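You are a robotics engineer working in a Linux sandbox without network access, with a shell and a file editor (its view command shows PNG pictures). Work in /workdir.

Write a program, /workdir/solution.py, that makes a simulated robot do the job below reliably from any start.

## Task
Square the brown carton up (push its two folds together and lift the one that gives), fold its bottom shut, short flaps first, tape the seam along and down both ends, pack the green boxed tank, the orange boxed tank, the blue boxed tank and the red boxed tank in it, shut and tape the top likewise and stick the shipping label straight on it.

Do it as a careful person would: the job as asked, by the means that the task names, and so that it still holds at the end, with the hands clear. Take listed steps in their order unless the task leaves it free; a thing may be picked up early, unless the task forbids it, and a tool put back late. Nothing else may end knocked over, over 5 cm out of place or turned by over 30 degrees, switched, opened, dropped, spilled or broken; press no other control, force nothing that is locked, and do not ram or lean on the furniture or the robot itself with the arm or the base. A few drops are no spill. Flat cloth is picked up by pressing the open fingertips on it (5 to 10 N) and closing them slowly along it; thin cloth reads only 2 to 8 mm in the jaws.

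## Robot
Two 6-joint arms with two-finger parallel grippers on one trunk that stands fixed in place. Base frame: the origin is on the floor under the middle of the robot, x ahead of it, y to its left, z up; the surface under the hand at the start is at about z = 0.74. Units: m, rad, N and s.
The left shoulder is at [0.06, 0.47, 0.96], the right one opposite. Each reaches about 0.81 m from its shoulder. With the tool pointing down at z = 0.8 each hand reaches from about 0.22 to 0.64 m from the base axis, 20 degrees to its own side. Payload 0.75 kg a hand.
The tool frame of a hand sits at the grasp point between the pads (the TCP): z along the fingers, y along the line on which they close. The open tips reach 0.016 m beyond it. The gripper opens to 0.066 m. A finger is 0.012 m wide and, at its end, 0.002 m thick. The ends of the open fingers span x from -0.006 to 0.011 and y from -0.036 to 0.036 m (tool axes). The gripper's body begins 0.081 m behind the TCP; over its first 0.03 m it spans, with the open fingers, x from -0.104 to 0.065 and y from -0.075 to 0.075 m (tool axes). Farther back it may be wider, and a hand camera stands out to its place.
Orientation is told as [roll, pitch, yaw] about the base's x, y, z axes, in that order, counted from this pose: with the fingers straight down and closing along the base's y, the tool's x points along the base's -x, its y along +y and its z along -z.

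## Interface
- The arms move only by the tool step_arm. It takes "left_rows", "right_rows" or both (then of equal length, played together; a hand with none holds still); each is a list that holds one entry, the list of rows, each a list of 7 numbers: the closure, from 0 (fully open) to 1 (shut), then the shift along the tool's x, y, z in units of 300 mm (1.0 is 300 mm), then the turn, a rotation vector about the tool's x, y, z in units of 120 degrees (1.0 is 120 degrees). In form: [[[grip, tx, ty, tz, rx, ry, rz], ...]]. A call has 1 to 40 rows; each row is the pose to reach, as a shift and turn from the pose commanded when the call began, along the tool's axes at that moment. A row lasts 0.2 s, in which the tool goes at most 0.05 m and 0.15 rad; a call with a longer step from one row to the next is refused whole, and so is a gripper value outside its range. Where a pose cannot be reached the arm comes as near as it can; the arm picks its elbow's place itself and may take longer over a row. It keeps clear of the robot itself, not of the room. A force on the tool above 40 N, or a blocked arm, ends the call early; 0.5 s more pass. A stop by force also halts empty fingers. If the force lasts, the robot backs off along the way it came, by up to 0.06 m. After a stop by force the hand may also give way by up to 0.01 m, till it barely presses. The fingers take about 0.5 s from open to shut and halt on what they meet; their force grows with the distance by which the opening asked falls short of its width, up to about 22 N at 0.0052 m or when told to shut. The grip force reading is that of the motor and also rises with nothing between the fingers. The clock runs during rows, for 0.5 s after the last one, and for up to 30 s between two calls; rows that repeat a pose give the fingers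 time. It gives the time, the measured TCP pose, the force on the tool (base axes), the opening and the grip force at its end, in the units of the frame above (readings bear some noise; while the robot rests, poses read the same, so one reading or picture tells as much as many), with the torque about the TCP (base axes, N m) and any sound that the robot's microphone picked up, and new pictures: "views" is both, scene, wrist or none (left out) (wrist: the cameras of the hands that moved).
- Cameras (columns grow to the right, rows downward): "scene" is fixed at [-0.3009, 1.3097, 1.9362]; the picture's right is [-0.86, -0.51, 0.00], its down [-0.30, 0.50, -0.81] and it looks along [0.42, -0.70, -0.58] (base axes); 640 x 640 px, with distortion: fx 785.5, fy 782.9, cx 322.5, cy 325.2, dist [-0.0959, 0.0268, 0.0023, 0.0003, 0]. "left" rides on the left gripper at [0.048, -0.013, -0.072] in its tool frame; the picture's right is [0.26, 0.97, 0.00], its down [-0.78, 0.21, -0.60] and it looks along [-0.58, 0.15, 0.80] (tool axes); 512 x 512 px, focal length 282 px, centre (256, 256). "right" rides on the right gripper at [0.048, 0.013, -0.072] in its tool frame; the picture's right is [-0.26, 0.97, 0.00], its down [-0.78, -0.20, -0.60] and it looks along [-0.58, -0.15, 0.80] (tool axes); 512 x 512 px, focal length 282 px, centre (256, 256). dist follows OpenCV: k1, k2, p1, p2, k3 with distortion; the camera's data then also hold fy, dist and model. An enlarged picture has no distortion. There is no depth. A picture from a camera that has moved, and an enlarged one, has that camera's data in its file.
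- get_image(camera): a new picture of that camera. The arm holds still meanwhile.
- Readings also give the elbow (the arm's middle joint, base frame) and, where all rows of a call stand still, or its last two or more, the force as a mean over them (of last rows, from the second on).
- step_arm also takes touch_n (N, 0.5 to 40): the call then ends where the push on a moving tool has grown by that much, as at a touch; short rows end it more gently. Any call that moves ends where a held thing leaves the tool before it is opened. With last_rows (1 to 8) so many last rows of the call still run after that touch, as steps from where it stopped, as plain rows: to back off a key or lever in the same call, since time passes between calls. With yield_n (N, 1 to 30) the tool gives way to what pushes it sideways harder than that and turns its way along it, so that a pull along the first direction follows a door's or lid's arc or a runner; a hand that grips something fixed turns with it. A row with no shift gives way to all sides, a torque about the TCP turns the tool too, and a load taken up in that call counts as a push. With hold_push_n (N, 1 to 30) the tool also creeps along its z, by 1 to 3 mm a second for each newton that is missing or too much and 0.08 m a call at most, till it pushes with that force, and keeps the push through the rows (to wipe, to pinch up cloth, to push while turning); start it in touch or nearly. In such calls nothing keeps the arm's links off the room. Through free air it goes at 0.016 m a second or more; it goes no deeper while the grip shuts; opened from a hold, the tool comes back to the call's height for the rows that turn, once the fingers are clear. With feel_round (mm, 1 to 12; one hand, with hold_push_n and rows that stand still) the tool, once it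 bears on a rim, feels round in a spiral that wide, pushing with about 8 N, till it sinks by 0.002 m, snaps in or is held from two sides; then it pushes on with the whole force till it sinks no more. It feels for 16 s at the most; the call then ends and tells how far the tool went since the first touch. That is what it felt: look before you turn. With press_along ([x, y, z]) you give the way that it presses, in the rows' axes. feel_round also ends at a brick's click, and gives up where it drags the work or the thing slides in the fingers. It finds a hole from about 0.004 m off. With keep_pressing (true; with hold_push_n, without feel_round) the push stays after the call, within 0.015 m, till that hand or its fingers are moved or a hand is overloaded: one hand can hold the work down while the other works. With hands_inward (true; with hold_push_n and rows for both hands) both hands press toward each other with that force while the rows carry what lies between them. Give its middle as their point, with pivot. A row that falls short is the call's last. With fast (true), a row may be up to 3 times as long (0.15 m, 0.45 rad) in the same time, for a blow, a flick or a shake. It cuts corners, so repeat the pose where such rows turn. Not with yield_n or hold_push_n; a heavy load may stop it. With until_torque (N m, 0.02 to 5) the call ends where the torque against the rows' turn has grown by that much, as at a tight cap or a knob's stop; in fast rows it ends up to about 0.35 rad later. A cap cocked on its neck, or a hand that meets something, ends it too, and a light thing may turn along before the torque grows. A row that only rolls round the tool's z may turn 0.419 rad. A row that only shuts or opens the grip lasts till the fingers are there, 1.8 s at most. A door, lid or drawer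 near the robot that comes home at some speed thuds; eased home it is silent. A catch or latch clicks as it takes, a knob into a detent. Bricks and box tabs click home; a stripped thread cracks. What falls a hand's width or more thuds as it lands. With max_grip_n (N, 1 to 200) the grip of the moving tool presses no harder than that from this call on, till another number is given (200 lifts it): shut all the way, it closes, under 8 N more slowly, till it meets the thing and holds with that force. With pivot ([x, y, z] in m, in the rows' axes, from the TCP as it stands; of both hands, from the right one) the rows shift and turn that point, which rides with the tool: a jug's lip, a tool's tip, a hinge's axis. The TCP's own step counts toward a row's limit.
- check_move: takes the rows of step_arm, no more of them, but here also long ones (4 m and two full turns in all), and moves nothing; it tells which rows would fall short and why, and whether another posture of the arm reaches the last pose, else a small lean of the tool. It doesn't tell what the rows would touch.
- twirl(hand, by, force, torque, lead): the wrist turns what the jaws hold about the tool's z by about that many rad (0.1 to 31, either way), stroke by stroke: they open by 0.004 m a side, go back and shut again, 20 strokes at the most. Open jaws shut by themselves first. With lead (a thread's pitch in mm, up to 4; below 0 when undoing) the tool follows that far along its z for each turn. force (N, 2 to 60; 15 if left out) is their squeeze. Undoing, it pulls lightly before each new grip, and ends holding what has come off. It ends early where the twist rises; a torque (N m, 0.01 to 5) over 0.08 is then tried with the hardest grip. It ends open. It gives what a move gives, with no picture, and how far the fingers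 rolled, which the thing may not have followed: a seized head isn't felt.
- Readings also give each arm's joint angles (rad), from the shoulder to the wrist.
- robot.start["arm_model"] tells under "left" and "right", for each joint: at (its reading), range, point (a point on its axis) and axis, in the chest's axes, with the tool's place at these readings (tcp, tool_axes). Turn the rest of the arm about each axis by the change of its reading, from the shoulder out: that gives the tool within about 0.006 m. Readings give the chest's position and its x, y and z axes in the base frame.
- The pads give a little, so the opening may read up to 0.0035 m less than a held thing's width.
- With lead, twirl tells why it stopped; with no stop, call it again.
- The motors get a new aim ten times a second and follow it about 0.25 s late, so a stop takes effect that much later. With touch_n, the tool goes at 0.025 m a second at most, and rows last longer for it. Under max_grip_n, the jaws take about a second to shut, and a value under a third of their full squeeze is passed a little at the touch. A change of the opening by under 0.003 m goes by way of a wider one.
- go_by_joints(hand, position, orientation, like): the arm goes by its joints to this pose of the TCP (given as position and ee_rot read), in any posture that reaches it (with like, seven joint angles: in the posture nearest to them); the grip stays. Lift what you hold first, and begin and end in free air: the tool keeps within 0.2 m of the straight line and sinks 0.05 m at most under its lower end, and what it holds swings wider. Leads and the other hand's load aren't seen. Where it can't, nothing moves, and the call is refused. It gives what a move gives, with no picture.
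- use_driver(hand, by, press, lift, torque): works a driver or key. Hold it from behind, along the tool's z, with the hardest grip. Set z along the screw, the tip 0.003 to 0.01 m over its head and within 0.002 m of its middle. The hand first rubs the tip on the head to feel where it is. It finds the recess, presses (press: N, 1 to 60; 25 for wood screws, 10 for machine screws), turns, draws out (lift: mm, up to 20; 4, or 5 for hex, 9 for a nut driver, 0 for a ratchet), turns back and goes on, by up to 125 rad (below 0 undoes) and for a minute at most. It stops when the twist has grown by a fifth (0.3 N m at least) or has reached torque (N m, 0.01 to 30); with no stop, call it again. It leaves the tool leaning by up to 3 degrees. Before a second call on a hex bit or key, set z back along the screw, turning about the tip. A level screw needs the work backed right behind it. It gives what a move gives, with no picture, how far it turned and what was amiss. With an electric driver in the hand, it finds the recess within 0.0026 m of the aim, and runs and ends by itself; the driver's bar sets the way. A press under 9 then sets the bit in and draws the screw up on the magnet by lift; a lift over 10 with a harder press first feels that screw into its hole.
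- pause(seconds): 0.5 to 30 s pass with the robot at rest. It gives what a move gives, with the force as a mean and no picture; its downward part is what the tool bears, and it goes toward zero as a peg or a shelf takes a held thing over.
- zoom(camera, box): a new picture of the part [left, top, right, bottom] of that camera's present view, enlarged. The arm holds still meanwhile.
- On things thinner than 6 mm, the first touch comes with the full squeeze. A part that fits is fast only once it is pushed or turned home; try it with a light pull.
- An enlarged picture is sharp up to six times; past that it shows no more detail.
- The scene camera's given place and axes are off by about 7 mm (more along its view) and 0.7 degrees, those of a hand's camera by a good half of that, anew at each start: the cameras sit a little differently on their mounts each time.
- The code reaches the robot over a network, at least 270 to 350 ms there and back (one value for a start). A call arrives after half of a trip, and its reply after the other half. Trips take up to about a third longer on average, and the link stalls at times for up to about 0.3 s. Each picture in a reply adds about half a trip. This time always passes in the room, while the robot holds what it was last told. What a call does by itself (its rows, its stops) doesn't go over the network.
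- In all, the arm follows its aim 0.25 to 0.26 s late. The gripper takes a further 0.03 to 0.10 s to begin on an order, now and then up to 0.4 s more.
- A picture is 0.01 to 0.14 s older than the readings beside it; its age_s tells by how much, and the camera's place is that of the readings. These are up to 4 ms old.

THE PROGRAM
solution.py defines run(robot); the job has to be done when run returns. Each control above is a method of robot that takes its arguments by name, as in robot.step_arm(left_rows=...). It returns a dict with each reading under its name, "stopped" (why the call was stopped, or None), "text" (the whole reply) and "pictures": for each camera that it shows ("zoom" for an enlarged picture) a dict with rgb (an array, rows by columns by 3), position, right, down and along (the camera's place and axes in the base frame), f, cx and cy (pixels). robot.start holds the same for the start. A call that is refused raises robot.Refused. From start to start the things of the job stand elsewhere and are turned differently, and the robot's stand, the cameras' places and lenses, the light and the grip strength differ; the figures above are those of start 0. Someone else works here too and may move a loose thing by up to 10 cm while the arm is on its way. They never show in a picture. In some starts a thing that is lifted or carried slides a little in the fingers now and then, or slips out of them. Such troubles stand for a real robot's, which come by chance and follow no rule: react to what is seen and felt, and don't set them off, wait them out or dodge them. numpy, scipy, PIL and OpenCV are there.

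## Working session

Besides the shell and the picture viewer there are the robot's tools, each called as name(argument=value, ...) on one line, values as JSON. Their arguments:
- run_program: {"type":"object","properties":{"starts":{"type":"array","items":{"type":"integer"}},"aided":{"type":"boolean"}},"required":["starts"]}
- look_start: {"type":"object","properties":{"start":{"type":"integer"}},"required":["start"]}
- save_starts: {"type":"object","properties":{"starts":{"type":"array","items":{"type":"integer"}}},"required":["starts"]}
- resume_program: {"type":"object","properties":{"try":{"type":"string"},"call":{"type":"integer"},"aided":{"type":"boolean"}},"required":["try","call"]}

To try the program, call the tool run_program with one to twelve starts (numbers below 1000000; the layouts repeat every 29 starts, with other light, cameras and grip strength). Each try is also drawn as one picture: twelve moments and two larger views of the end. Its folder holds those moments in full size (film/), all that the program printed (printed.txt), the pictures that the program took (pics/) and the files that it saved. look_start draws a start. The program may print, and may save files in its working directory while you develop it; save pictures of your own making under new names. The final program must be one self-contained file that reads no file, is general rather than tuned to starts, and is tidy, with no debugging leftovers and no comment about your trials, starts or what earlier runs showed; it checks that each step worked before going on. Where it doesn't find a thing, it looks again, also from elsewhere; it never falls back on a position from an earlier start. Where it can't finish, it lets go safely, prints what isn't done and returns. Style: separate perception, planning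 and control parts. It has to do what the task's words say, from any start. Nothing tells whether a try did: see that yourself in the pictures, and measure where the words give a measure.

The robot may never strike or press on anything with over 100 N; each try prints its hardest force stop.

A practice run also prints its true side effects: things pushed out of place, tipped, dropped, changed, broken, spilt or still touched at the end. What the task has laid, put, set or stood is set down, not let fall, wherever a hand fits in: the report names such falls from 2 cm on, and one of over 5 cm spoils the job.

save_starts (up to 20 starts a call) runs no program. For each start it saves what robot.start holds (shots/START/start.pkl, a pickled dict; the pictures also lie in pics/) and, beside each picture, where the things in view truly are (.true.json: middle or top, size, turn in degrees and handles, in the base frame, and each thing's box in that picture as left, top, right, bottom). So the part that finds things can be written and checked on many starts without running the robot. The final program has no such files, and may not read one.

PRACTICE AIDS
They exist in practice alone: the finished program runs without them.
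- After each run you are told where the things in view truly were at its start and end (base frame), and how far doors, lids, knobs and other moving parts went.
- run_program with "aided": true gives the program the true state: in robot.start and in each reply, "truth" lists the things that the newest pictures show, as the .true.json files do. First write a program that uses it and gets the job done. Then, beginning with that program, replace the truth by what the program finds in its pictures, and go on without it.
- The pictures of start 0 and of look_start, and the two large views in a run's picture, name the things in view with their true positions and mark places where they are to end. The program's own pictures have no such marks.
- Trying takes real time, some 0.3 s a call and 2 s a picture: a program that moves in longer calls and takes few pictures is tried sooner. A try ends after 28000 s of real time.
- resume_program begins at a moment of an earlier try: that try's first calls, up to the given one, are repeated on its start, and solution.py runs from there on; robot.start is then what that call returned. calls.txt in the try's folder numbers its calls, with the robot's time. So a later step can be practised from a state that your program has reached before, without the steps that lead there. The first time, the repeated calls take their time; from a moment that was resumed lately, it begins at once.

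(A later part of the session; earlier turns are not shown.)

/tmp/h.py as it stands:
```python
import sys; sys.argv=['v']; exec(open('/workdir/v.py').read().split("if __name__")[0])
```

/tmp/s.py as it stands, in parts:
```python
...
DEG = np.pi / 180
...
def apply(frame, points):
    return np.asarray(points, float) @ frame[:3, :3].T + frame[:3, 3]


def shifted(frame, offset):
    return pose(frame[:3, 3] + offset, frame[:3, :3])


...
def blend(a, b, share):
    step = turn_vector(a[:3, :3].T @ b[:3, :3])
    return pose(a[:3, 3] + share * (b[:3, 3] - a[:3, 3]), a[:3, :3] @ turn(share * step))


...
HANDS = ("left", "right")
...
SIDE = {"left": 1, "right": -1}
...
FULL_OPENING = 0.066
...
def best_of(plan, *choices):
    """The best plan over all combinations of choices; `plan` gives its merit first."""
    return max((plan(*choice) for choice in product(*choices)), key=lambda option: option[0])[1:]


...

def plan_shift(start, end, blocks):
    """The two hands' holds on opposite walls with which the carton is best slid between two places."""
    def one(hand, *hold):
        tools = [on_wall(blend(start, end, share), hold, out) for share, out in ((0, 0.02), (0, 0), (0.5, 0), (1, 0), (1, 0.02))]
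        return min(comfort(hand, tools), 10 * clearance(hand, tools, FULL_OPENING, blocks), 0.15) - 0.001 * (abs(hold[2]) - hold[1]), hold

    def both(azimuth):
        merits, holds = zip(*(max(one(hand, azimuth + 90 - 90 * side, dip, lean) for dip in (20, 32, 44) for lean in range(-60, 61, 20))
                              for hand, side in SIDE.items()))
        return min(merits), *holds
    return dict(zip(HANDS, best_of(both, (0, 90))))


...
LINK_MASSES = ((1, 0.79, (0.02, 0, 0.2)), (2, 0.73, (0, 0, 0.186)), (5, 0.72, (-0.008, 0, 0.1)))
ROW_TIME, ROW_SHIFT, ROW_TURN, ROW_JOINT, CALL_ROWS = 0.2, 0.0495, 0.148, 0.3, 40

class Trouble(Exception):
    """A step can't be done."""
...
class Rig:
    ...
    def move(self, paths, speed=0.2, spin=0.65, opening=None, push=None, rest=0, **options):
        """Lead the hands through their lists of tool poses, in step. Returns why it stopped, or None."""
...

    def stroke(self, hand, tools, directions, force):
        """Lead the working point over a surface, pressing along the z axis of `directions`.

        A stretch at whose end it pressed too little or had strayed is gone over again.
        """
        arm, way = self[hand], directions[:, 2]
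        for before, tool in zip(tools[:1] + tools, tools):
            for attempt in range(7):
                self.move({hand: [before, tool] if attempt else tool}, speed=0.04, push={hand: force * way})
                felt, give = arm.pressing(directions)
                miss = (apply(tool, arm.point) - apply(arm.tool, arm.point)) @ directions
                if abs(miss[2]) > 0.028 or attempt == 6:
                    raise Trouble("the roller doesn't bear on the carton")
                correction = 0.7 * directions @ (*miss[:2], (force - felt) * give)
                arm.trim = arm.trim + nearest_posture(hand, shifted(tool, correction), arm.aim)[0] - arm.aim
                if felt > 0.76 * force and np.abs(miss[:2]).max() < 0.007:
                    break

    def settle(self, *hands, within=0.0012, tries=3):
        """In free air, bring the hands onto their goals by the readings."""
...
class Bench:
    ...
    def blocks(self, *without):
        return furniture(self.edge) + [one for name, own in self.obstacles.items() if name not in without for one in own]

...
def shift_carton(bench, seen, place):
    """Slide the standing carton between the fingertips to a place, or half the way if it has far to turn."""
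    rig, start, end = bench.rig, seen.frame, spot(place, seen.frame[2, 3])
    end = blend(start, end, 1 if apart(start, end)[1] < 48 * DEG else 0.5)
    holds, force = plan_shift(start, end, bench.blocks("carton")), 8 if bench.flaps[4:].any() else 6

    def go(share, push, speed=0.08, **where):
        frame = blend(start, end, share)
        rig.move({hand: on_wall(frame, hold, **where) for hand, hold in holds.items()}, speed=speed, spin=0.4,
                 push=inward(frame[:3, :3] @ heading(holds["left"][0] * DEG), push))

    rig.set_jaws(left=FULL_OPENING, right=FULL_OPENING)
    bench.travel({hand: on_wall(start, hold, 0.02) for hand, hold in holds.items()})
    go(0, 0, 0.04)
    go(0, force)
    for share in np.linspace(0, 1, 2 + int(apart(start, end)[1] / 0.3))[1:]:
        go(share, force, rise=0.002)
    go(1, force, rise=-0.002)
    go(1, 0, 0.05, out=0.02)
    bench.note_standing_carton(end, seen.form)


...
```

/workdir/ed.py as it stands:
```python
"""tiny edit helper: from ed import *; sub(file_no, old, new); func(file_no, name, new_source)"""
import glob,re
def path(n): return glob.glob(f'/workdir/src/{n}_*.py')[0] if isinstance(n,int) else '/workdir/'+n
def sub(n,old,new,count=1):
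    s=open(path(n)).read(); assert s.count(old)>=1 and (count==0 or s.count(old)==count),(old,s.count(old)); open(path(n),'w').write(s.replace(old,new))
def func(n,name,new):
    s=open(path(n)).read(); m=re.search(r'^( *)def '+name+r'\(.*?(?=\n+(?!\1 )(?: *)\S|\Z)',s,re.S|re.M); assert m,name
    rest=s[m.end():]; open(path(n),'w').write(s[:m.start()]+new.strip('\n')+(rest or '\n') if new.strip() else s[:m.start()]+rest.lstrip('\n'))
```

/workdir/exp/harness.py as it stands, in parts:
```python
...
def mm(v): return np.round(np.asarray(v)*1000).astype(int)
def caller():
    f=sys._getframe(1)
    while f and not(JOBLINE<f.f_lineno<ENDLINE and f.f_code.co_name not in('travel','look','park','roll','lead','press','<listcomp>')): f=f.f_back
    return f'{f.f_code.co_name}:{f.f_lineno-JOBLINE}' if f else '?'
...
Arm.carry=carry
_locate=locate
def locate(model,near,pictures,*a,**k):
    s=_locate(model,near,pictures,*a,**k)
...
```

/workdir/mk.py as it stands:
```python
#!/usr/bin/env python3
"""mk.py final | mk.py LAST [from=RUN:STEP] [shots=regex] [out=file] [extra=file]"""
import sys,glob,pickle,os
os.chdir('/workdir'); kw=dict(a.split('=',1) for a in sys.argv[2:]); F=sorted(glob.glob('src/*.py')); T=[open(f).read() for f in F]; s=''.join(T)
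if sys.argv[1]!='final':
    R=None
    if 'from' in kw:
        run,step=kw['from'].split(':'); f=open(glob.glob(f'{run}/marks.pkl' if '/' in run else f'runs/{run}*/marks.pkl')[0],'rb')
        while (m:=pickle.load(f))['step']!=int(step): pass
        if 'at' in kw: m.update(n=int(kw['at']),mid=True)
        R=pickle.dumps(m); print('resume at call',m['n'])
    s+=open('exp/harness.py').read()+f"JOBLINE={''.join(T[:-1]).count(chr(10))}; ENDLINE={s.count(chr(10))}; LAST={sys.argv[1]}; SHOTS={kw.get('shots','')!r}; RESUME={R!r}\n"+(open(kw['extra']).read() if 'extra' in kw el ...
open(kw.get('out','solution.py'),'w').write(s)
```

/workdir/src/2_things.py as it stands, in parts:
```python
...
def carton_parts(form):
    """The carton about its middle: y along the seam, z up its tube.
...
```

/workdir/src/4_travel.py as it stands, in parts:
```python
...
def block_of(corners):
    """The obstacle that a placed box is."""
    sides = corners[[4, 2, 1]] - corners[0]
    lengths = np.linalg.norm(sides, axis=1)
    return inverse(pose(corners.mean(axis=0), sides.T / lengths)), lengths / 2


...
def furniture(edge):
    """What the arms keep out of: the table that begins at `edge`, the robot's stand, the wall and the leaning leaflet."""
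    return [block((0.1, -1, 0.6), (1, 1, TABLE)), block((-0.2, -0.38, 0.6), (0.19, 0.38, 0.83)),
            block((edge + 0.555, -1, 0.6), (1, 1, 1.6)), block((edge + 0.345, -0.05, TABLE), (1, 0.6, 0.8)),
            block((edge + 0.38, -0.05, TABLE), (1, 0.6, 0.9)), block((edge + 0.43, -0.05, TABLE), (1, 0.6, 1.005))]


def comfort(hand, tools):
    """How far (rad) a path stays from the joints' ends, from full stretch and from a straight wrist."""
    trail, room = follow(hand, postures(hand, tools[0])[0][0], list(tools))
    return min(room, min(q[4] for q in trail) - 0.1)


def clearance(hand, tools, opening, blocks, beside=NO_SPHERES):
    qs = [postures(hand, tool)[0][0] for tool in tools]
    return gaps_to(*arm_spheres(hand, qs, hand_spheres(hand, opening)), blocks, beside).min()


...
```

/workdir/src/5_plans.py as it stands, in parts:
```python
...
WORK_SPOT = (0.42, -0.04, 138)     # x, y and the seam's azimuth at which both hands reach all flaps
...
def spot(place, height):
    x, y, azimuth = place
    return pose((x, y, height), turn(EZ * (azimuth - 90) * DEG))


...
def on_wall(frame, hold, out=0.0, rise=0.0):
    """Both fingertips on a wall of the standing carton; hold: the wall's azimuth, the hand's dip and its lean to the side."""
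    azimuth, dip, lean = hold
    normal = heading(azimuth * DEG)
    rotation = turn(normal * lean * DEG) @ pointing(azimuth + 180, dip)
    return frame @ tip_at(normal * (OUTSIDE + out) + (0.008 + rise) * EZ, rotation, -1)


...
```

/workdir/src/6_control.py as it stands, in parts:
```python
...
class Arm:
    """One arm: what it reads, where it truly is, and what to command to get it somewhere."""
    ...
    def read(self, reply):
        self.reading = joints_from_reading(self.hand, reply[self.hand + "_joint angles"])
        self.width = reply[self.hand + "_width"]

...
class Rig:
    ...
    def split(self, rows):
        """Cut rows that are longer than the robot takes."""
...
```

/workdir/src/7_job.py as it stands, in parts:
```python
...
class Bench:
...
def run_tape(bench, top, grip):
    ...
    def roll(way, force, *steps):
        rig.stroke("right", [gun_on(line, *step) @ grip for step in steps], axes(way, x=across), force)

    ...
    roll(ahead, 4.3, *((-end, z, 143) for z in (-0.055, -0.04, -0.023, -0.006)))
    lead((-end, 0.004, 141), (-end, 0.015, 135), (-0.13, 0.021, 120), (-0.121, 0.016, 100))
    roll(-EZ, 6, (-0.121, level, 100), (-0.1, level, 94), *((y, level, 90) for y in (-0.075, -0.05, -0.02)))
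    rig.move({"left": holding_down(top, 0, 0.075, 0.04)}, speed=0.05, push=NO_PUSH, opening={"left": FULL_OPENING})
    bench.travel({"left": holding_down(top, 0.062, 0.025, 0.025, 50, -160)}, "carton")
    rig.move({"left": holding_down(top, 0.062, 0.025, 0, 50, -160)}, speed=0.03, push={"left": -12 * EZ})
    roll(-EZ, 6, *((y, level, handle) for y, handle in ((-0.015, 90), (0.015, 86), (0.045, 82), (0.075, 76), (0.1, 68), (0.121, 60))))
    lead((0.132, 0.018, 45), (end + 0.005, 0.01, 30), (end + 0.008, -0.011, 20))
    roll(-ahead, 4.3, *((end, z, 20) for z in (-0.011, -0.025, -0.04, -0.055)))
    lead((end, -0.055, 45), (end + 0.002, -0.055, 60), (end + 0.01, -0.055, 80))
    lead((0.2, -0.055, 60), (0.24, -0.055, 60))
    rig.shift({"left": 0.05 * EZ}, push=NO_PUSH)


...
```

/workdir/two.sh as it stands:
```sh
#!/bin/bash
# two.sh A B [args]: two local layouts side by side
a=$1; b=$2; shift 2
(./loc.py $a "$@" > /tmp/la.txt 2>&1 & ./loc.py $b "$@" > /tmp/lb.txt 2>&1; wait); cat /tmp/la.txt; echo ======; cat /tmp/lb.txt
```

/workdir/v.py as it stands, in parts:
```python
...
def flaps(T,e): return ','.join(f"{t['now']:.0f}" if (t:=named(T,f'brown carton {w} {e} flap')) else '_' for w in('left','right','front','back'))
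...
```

```bash
cd /workdir && for n in 0 1 2 3 4 5 6 7 8 9; do ln -sfn /tmp/L$n runs/L_start$n; done; python3 - <<'EOF'
from ed import *
sub('exp/harness.py',"_locate=locate\n","""_pressing=Arm.pressing; FELT=open('felt.txt','w')
def pressing(s,d):
    r=_pressing(s,d); print(caller().split(':')[-1],f'{r[0]:.1f}',*mm((apply(s.goal,s.point)-apply(s.tool,s.point))@d),sep=',',file=FELT,flush=True); return r
Arm.pressing=pressing
_locate=locate
""")
EOF
./v.py calls L:0 run_tape ga 2>&1 | tail -42 | tr '\n' '|'; cat > /tmp/t1.py <<'EOF'
exec(open('/tmp/h.py').read())
for fl in (0,-10,-16,-25,-33):
    start,end=spot((.416,-.015,175),.7935),spot(WORK_SPOT,.7935)
    form=np.r_[0,fl,0,fl,0,90,90,90,90]*DEG
    B=lambda F:furniture(.245)+[block_of(apply(F,c)) for _,c in carton_parts(form)[1::3]]
    for az in(0,90):
      o=[]
      for h,side in SIDE.items():
        R=[]
        for dip in(8,20,32,44):
          for lean in range(-60,61,20):
            hold=(az+90-90*side,dip,lean); T=[on_wall(blend(start,end,s),hold,o_) for s,o_ in((0,.02),(0,0),(.5,0),(1,0),(1,.02))]
            c,g=comfort(h,T),clearance(h,T[:2],.066,B(start)); R.append((round(min(c,10*g),2),round(c,2),round(g*1000),dip,lean))
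        o.append(max(R))
      print(fl,az,*[tuple(map(float,x)) for x in o])
EOF
python3 /tmp/t1.py
```

```text
# 0|96 312 G0,-168,71 w22.0 T7,-172,73 d0  |97 313 G0,-168,71 w22.0 T7,-171,73 d0  |98 322 G0,-168,71 w22.1 T7,-171,73 d0  |99 323 G-3,-170,-56 w22.1 T3,-173,-54 d0  |100 324 G-3,-170,-56 w22.0 T3,-173,-54 d-0  |101 325 G-3,-170,-56 w22.1 T2,-174,-55 d0  |102 326 G-3,-136,-54 w22.0 T2,-140,-53 d0  |103 326 G-3,-135,-41 w22.0 T4,-139,-39 d-0  |104 326 G-3,-135,-24 w22.0 T5,-140,-22 d-0  |105 326 G-3,-135,-6 w22.0 T5,-140,-5 d0  |106 327 G-7,-115,14 w22.0 T0,-118,15 d0  |107 328 G-8,-116,10 w22.0 T-3,-118,13 d-0  |108 328 G-4,-106,9 w22.0 T-2,-108,12 d-0  |109 328 G-3,-77,9 w22.1 T-1,-80,12 d-0  |110 328 G-3,-52,9 w22.0 T-1,-53,12 d-0  |111 328 G-3,-20,9 w22.0 T-1,-24,12 d0  |112 329 G-2,-19,9 w22.0 T-3,-22,12 d-0  |113 330 G-2,-19,9 w22.0 T-3,-22,12 d0  |114 331 G-2,-19,9 w22.1 T-3,-22,12 d0  |115 332 G-2,-16,9 w22.1 T-2,-18,12 d-0  |116 332 G-3,16,9 w22.0 T-3,12,12 d0  |117 332 G-4,46,9 w22.0 T-5,44,12 d-0  |118 332 G-3,77,9 w22.0 T-4,75,11 d-0  |119 332 G-2,101,9 w22.0 T-3,98,12 d0  |120 332 G-2,121,8 w22.0 T-3,119,12 d0  |121 333 G2,156,-14 w22.0 T1,156,-13 d-0  |122 334 G2,135,-13 w22.0 T5,141,-12 d-0  |123 334 G-1,133,-14 w22.0 T6,139,-11 d0  |124 334 G-4,131,-29 w22.0 T3,140,-27 d-0  |125 334 G-4,131,-36 w22.0 T3,139,-33 d0  |126 334 G-4,130,-54 w22.0 T2,140,-51 d-0  |127 335 G-32,152,-66 w22.0 T-15,158,-59 d0  |128 336 G-13,231,-61 w22.1 T1,239,-56 d0  |129 337 G-13,231,-61 w22.1 T1,239,-56 d0  |0 0 (0.05, 0.15, 5.0, 44.0, -20.0) (0.17, 0.25, 17.0, 32.0, -20.0)
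0 90 (-0.2, 0.36, -20.0, 44.0, -20.0) (-1.14, -1.14, -26.0, 44.0, 60.0)
-10 0 (0.04, 0.07, 4.0, 32.0, -60.0) (0.17, 0.25, 17.0, 32.0, -20.0)
-10 90 (-0.2, 0.36, -20.0, 44.0, -20.0) (-1.14, -1.14, -24.0, 44.0, 60.0)
-16 0 (0.04, 0.07, 4.0, 32.0, -60.0) (0.12, 0.25, 12.0, 20.0, -40.0)
-16 90 (-0.2, 0.36, -20.0, 44.0, -20.0) (-1.14, -1.14, -19.0, 44.0, 60.0)
-25 0 (0.04, 0.07, 4.0, 32.0, -60.0) (0.12, 0.25, 12.0, 20.0, -40.0)
-25 90 (-0.2, 0.36, -20.0, 44.0, -20.0) (-1.14, -1.14, -22.0, 44.0, 60.0)
-33 0 (0.04, 0.07, 4.0, 32.0, -60.0) (0.11, 0.25, 11.0, 20.0, -40.0)
-33 90 (-0.2, 0.36, -20.0, 44.0, -20.0) (-1.14, -1.14, -25.0, 44.0, 60.0)
```

```bash
cd /workdir && cat > /tmp/e2.py <<'EOF'
from ed import *
func(5,"plan_shift",'''
def plan_shift(start, end, blocks, flaps):
    """The two hands' holds on opposite walls with which the carton is best slid between two places."""
    def one(hand, *hold):
        tools = [on_wall(blend(start, end, share), hold, out) for share, out in ((0, 0.02), (0, 0), (0.5, 0), (1, 0), (1, 0.02))]
        return (min(comfort(hand, tools), 10 * clearance(hand, tools, FULL_OPENING, blocks), 0.15) - 0.001 * (abs(hold[2]) - hold[1])
                + 3 * min(clearance(hand, tools[:2], FULL_OPENING, flaps), 0.004)), hold

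    def both(azimuth):
        merits, holds = zip(*(max(one(hand, azimuth + 90 - 90 * side, dip, lean) for dip in (20, 32, 44) for lean in range(-60, 61, 20))
                              for hand, side in SIDE.items()))
        return min(merits), *holds
    return dict(zip(HANDS, best_of(both, (0, 90))))
''')
func(6,"stroke",'''
    def stroke(self, hand, tools, directions, force):
        """Lead the working point over a surface, pressing along the z axis of `directions`.

        A stretch at whose end it pressed too little or had strayed is gone over again.
        """
        arm, offset = self[hand], np.zeros(3)
        for stretch in zip(tools[:1] + tools, tools):
            for attempt in range(7):
                self.move({hand: [shifted(tool, directions @ offset) for tool in stretch[attempt == 0:]]},
                          speed=0.04, push={hand: force * directions[:, 2]})
                felt, give = arm.pressing(directions)
                miss = (apply(stretch[1], arm.point) - apply(arm.tool, arm.point)) @ directions
                offset = np.clip(offset + 0.7 * np.r_[miss[:2], (force - felt) * give], -STRAY, STRAY)
                if felt > 0.76 * force and (attempt > 1 or np.abs(miss[:2]).max() < 0.007):
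                    break
            else:
                raise Trouble("the roller doesn't bear on the carton")
''')
sub(6,"ROW_TIME, ROW_SHIFT","STRAY = np.array([0.008, 0.015, 0.025])                          # m by which a stroke is corrected at most\nROW_TIME, ROW_SHIFT")
sub(7,"""    holds, force = plan_shift(start, end, bench.blocks("carton")), 8 if bench.flaps[4:].any() else 6
""","""    holds = plan_shift(start, end, bench.blocks("carton", "flaps"), bench.obstacles["flaps"])
    force = 8 if bench.flaps[4:].any() else 6       # walls with open flaps at both ends are weaker
""")
EOF
PYTHONPATH=. python3 /tmp/e2.py && ./mk.py 8 out=/tmp/s.py && time ./two.sh 1 6 q=14; cat /tmp/L1/felt.txt | tr '\n' ' '
```

```text
STEP 5 call 168 402s | seen 411s [416 -14] 175 [2 0 0 0 0 90 90 90 90] | seen 449s [416 -16] 176 [2 -33 0 -34 0 90 90 90 90] | seen 478s [419 -13] 175 [2 -33 0 -34 0 90 90 90 90] | seen 505s [418 -15] 176 [2 -33 0 -34 0 90 90 90 90] | seen 533s [417 -12] 175 [2 -33 0 -34 0 90 90 90 90] | STEP 6 call 237 553s | seen 559s [416 -15] 175 [2 -33 0 -34 0 90 90 90 90] | seen 582s [420 -38] 139 [2 -22 0 -24 0 90 90 90 90] | seen 608s [422 -39] 139 [2 -22 91 -24 92 90 90 90 90] | STEP 7 call 280 662s | seen 671s [420 -36] 139 [2 71 91 68 92 90 90 90 90] | q [96. 68. 25. -76. 82. 20.] [96. 73. 18. -77. 83. 17.] 1 | FAIL 316 Trouble("the right hand can't reach where it has to go") tape_seam:345 run_tape:27 run_tape:334 lead:318 move:1198 rows_for:43 rows_for:1097 752s
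TIGHT 281r.s=11 282r.s=11 283r.s=11 300r.s=11 302r.s=11 303r.s=11 431l.far=20 433l.q2=7 435l.q2=7 276r.s=11 324r.q2=4 327r.q2=6
CONTACTS left.finger0~tank.green@40.3-515.5 left.finger1~tank.green@40.3-461.7 left.finger0~table@42.2-73.8 right.finger1~table@43.2-46.2 left.finger1~table@44.0-52.5 carton.front-bottom~right.cam@172.6-181.2 carton~gun.roller@260.4-752.3 carton~gun.roll@315.8-318.2 carton~tank.green@461.7-752.3 left.finger0~tank.orange@474.5-488.6 left.finger1~tank.orange@474.5-543.1 carton~tank.orange@487.9-752.3 left.finger0~tank.blue@501.4-543.1 left.finger1~tank.blue@501.4-514.5 carton~tank.blue@513.8-752.3 left.finger0~tank.red@529.5-543.4 left.finger1~tank.red@529.5-542.0 tank.orange~tank.red@540.1-540.4 carton~tank.red@542.0-752.3 carton.back-top~left.bracket@566.7-574.5 carton.front-top~right.bracket@566.7-574.3 carton~gun.blade@744.8-744.8 carton~gun.plate2@745.8-752.3
MOVED carton 141 gun 555 green 327 orange 315 blue 319 red 410
sim 752s wall 114s
======
seen 448s [416 -16] 176 [2 -33 0 -34 0 90 90 90 90] | seen 475s [419 -13] 175 [2 -33 0 -34 0 90 90 90 90] | seen 505s [415 -15] 176 [2 -33 0 -34 0 90 90 90 90] | seen 531s [416 -15] 175 [2 -33 0 -34 0 90 90 90 90] | STEP 6 call 234 551s | seen 557s [415 -13] 175 [2 -33 0 -34 0 90 90 90 90] | seen 580s [423 -40] 139 [2 -22 0 -24 0 90 90 90 90] | seen 606s [421 -37] 139 [2 -21 91 -24 93 90 90 90 90] | STEP 7 call 277 660s | seen 670s [421 -39] 139 [2 71 91 68 93 90 90 90 90] | STEP 8 call 330 799s | seen 803s [423 -42] 139 [2 90 90 90 90 90 90 90 90] | seen 872s [420 -40] 139 [2 90 90 90 90 90 90 90 90] | STEP 9 call 364 872s
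TIGHT 429l.far=19 431l.far=17 437l.far=18 400l.far=19 433l.q2=8 435l.q2=8 324r.q2=7 334r.q2=6 335r.q2=4 336r.q2=7 491l.far=11 492l.far=11
CONTACTS left.finger1~tank.blue@38.1-513.3 left.finger1~table@39.5-57.9 right.finger1~table@43.4-47.9 right.finger0~table@47.3-47.3 left.finger0~table@48.3-73.9 carton.front-bottom~right.cam@172.9-181.3 feeder~gun.roller@239.5-685.4 carton~gun.roller@258.6-759.7 carton~gun.roll@314.3-765.2 left.finger0~tank.green@441.3-514.3 left.finger1~tank.green@442.4-457.9 carton~tank.green@457.1-872.4 left.finger0~tank.orange@471.5-484.9 left.finger1~tank.orange@471.5-541.1 carton~tank.orange@484.1-872.4 left.finger0~tank.blue@500.8-541.0 carton~tank.blue@512.5-872.4 left.finger1~tank.red@527.0-539.9 left.finger0~tank.red@527.1-541.4 carton~tank.red@540.0-872.4 carton.front-top~right.bracket@564.6-572.2 carton.back-top~left.bracket@564.6-572.4 carton~gun.blade@741.9-741.9 carton~gun.plate2@743.0-749.8 right.rail~stand@758.7-759.8
MOVED carton 217 gun 4 green 473 orange 463 blue 342 red 431
sim 872s wall 136s
327,4.2,1,0,-2 327,4.1,0,-1,-3 327,3.9,0,-2,-3 327,4.2,0,-3,-1 329,4.9,2,-1,-2 329,6.0,1,-22,0 329,5.7,-1,-4,0 329,6.5,0,-7,0 329,5.7,1,-7,-1 329,5.8,0,-7,0 329,5.8,0,-7,0 333,3.8,2,-3,-2 333,6.9,1,-3,2 333,5.1,0,-6,0 333,6.3,-1,-7,2 333,5.8,0,-6,1 333,5.5,0,-7,1 333,5.6,0,-7,2 335,3.7,1,0,-6 335,4.0,1,-2,-5 335,4.1,1,-2,-4 335,4.0,1,-2,-5 327,4.9,0,-1,3 327,3.8,1,-3,-1 327,4.7,1,-4,2 327,4.0,0,-3,0 329,6.6,0,2,1 329,6.4,0,-6,-1 329,6.0,1,-6,-2 329,5.8,1,-6,-2 329,5.6,1,-6,-2 329,5.6,1,-6,-1 333,5.4,0,-4,0 333,5.9,0,-6,1 333,5.8,0,-7,1 333,5.4,0,-7,1 333,5.7,0,-7,2 333,1.7,3,9,-10 333,0.7,4,21,-12 333,4.7,0,31,-4 
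real	2m16.362s
user	4m9.073s
sys	0m0.560s
```

```bash
cd /workdir && python3 - <<'EOF'
from ed import *
sub(7,"roll(-ahead, 4.3, *((end, z, 20) for z in (-0.011, -0.025, -0.04, -0.055)))","roll(-ahead, 4.3, *((end, z, np.interp(top[2, 3] + z, (0.79, 0.83), (27, 20))) for z in (-0.011, -0.025, -0.04, -0.053)))")
EOF
./mk.py 8 'shots=flare|stow|stick_label|run_tape'
```

```text
(no output)
```

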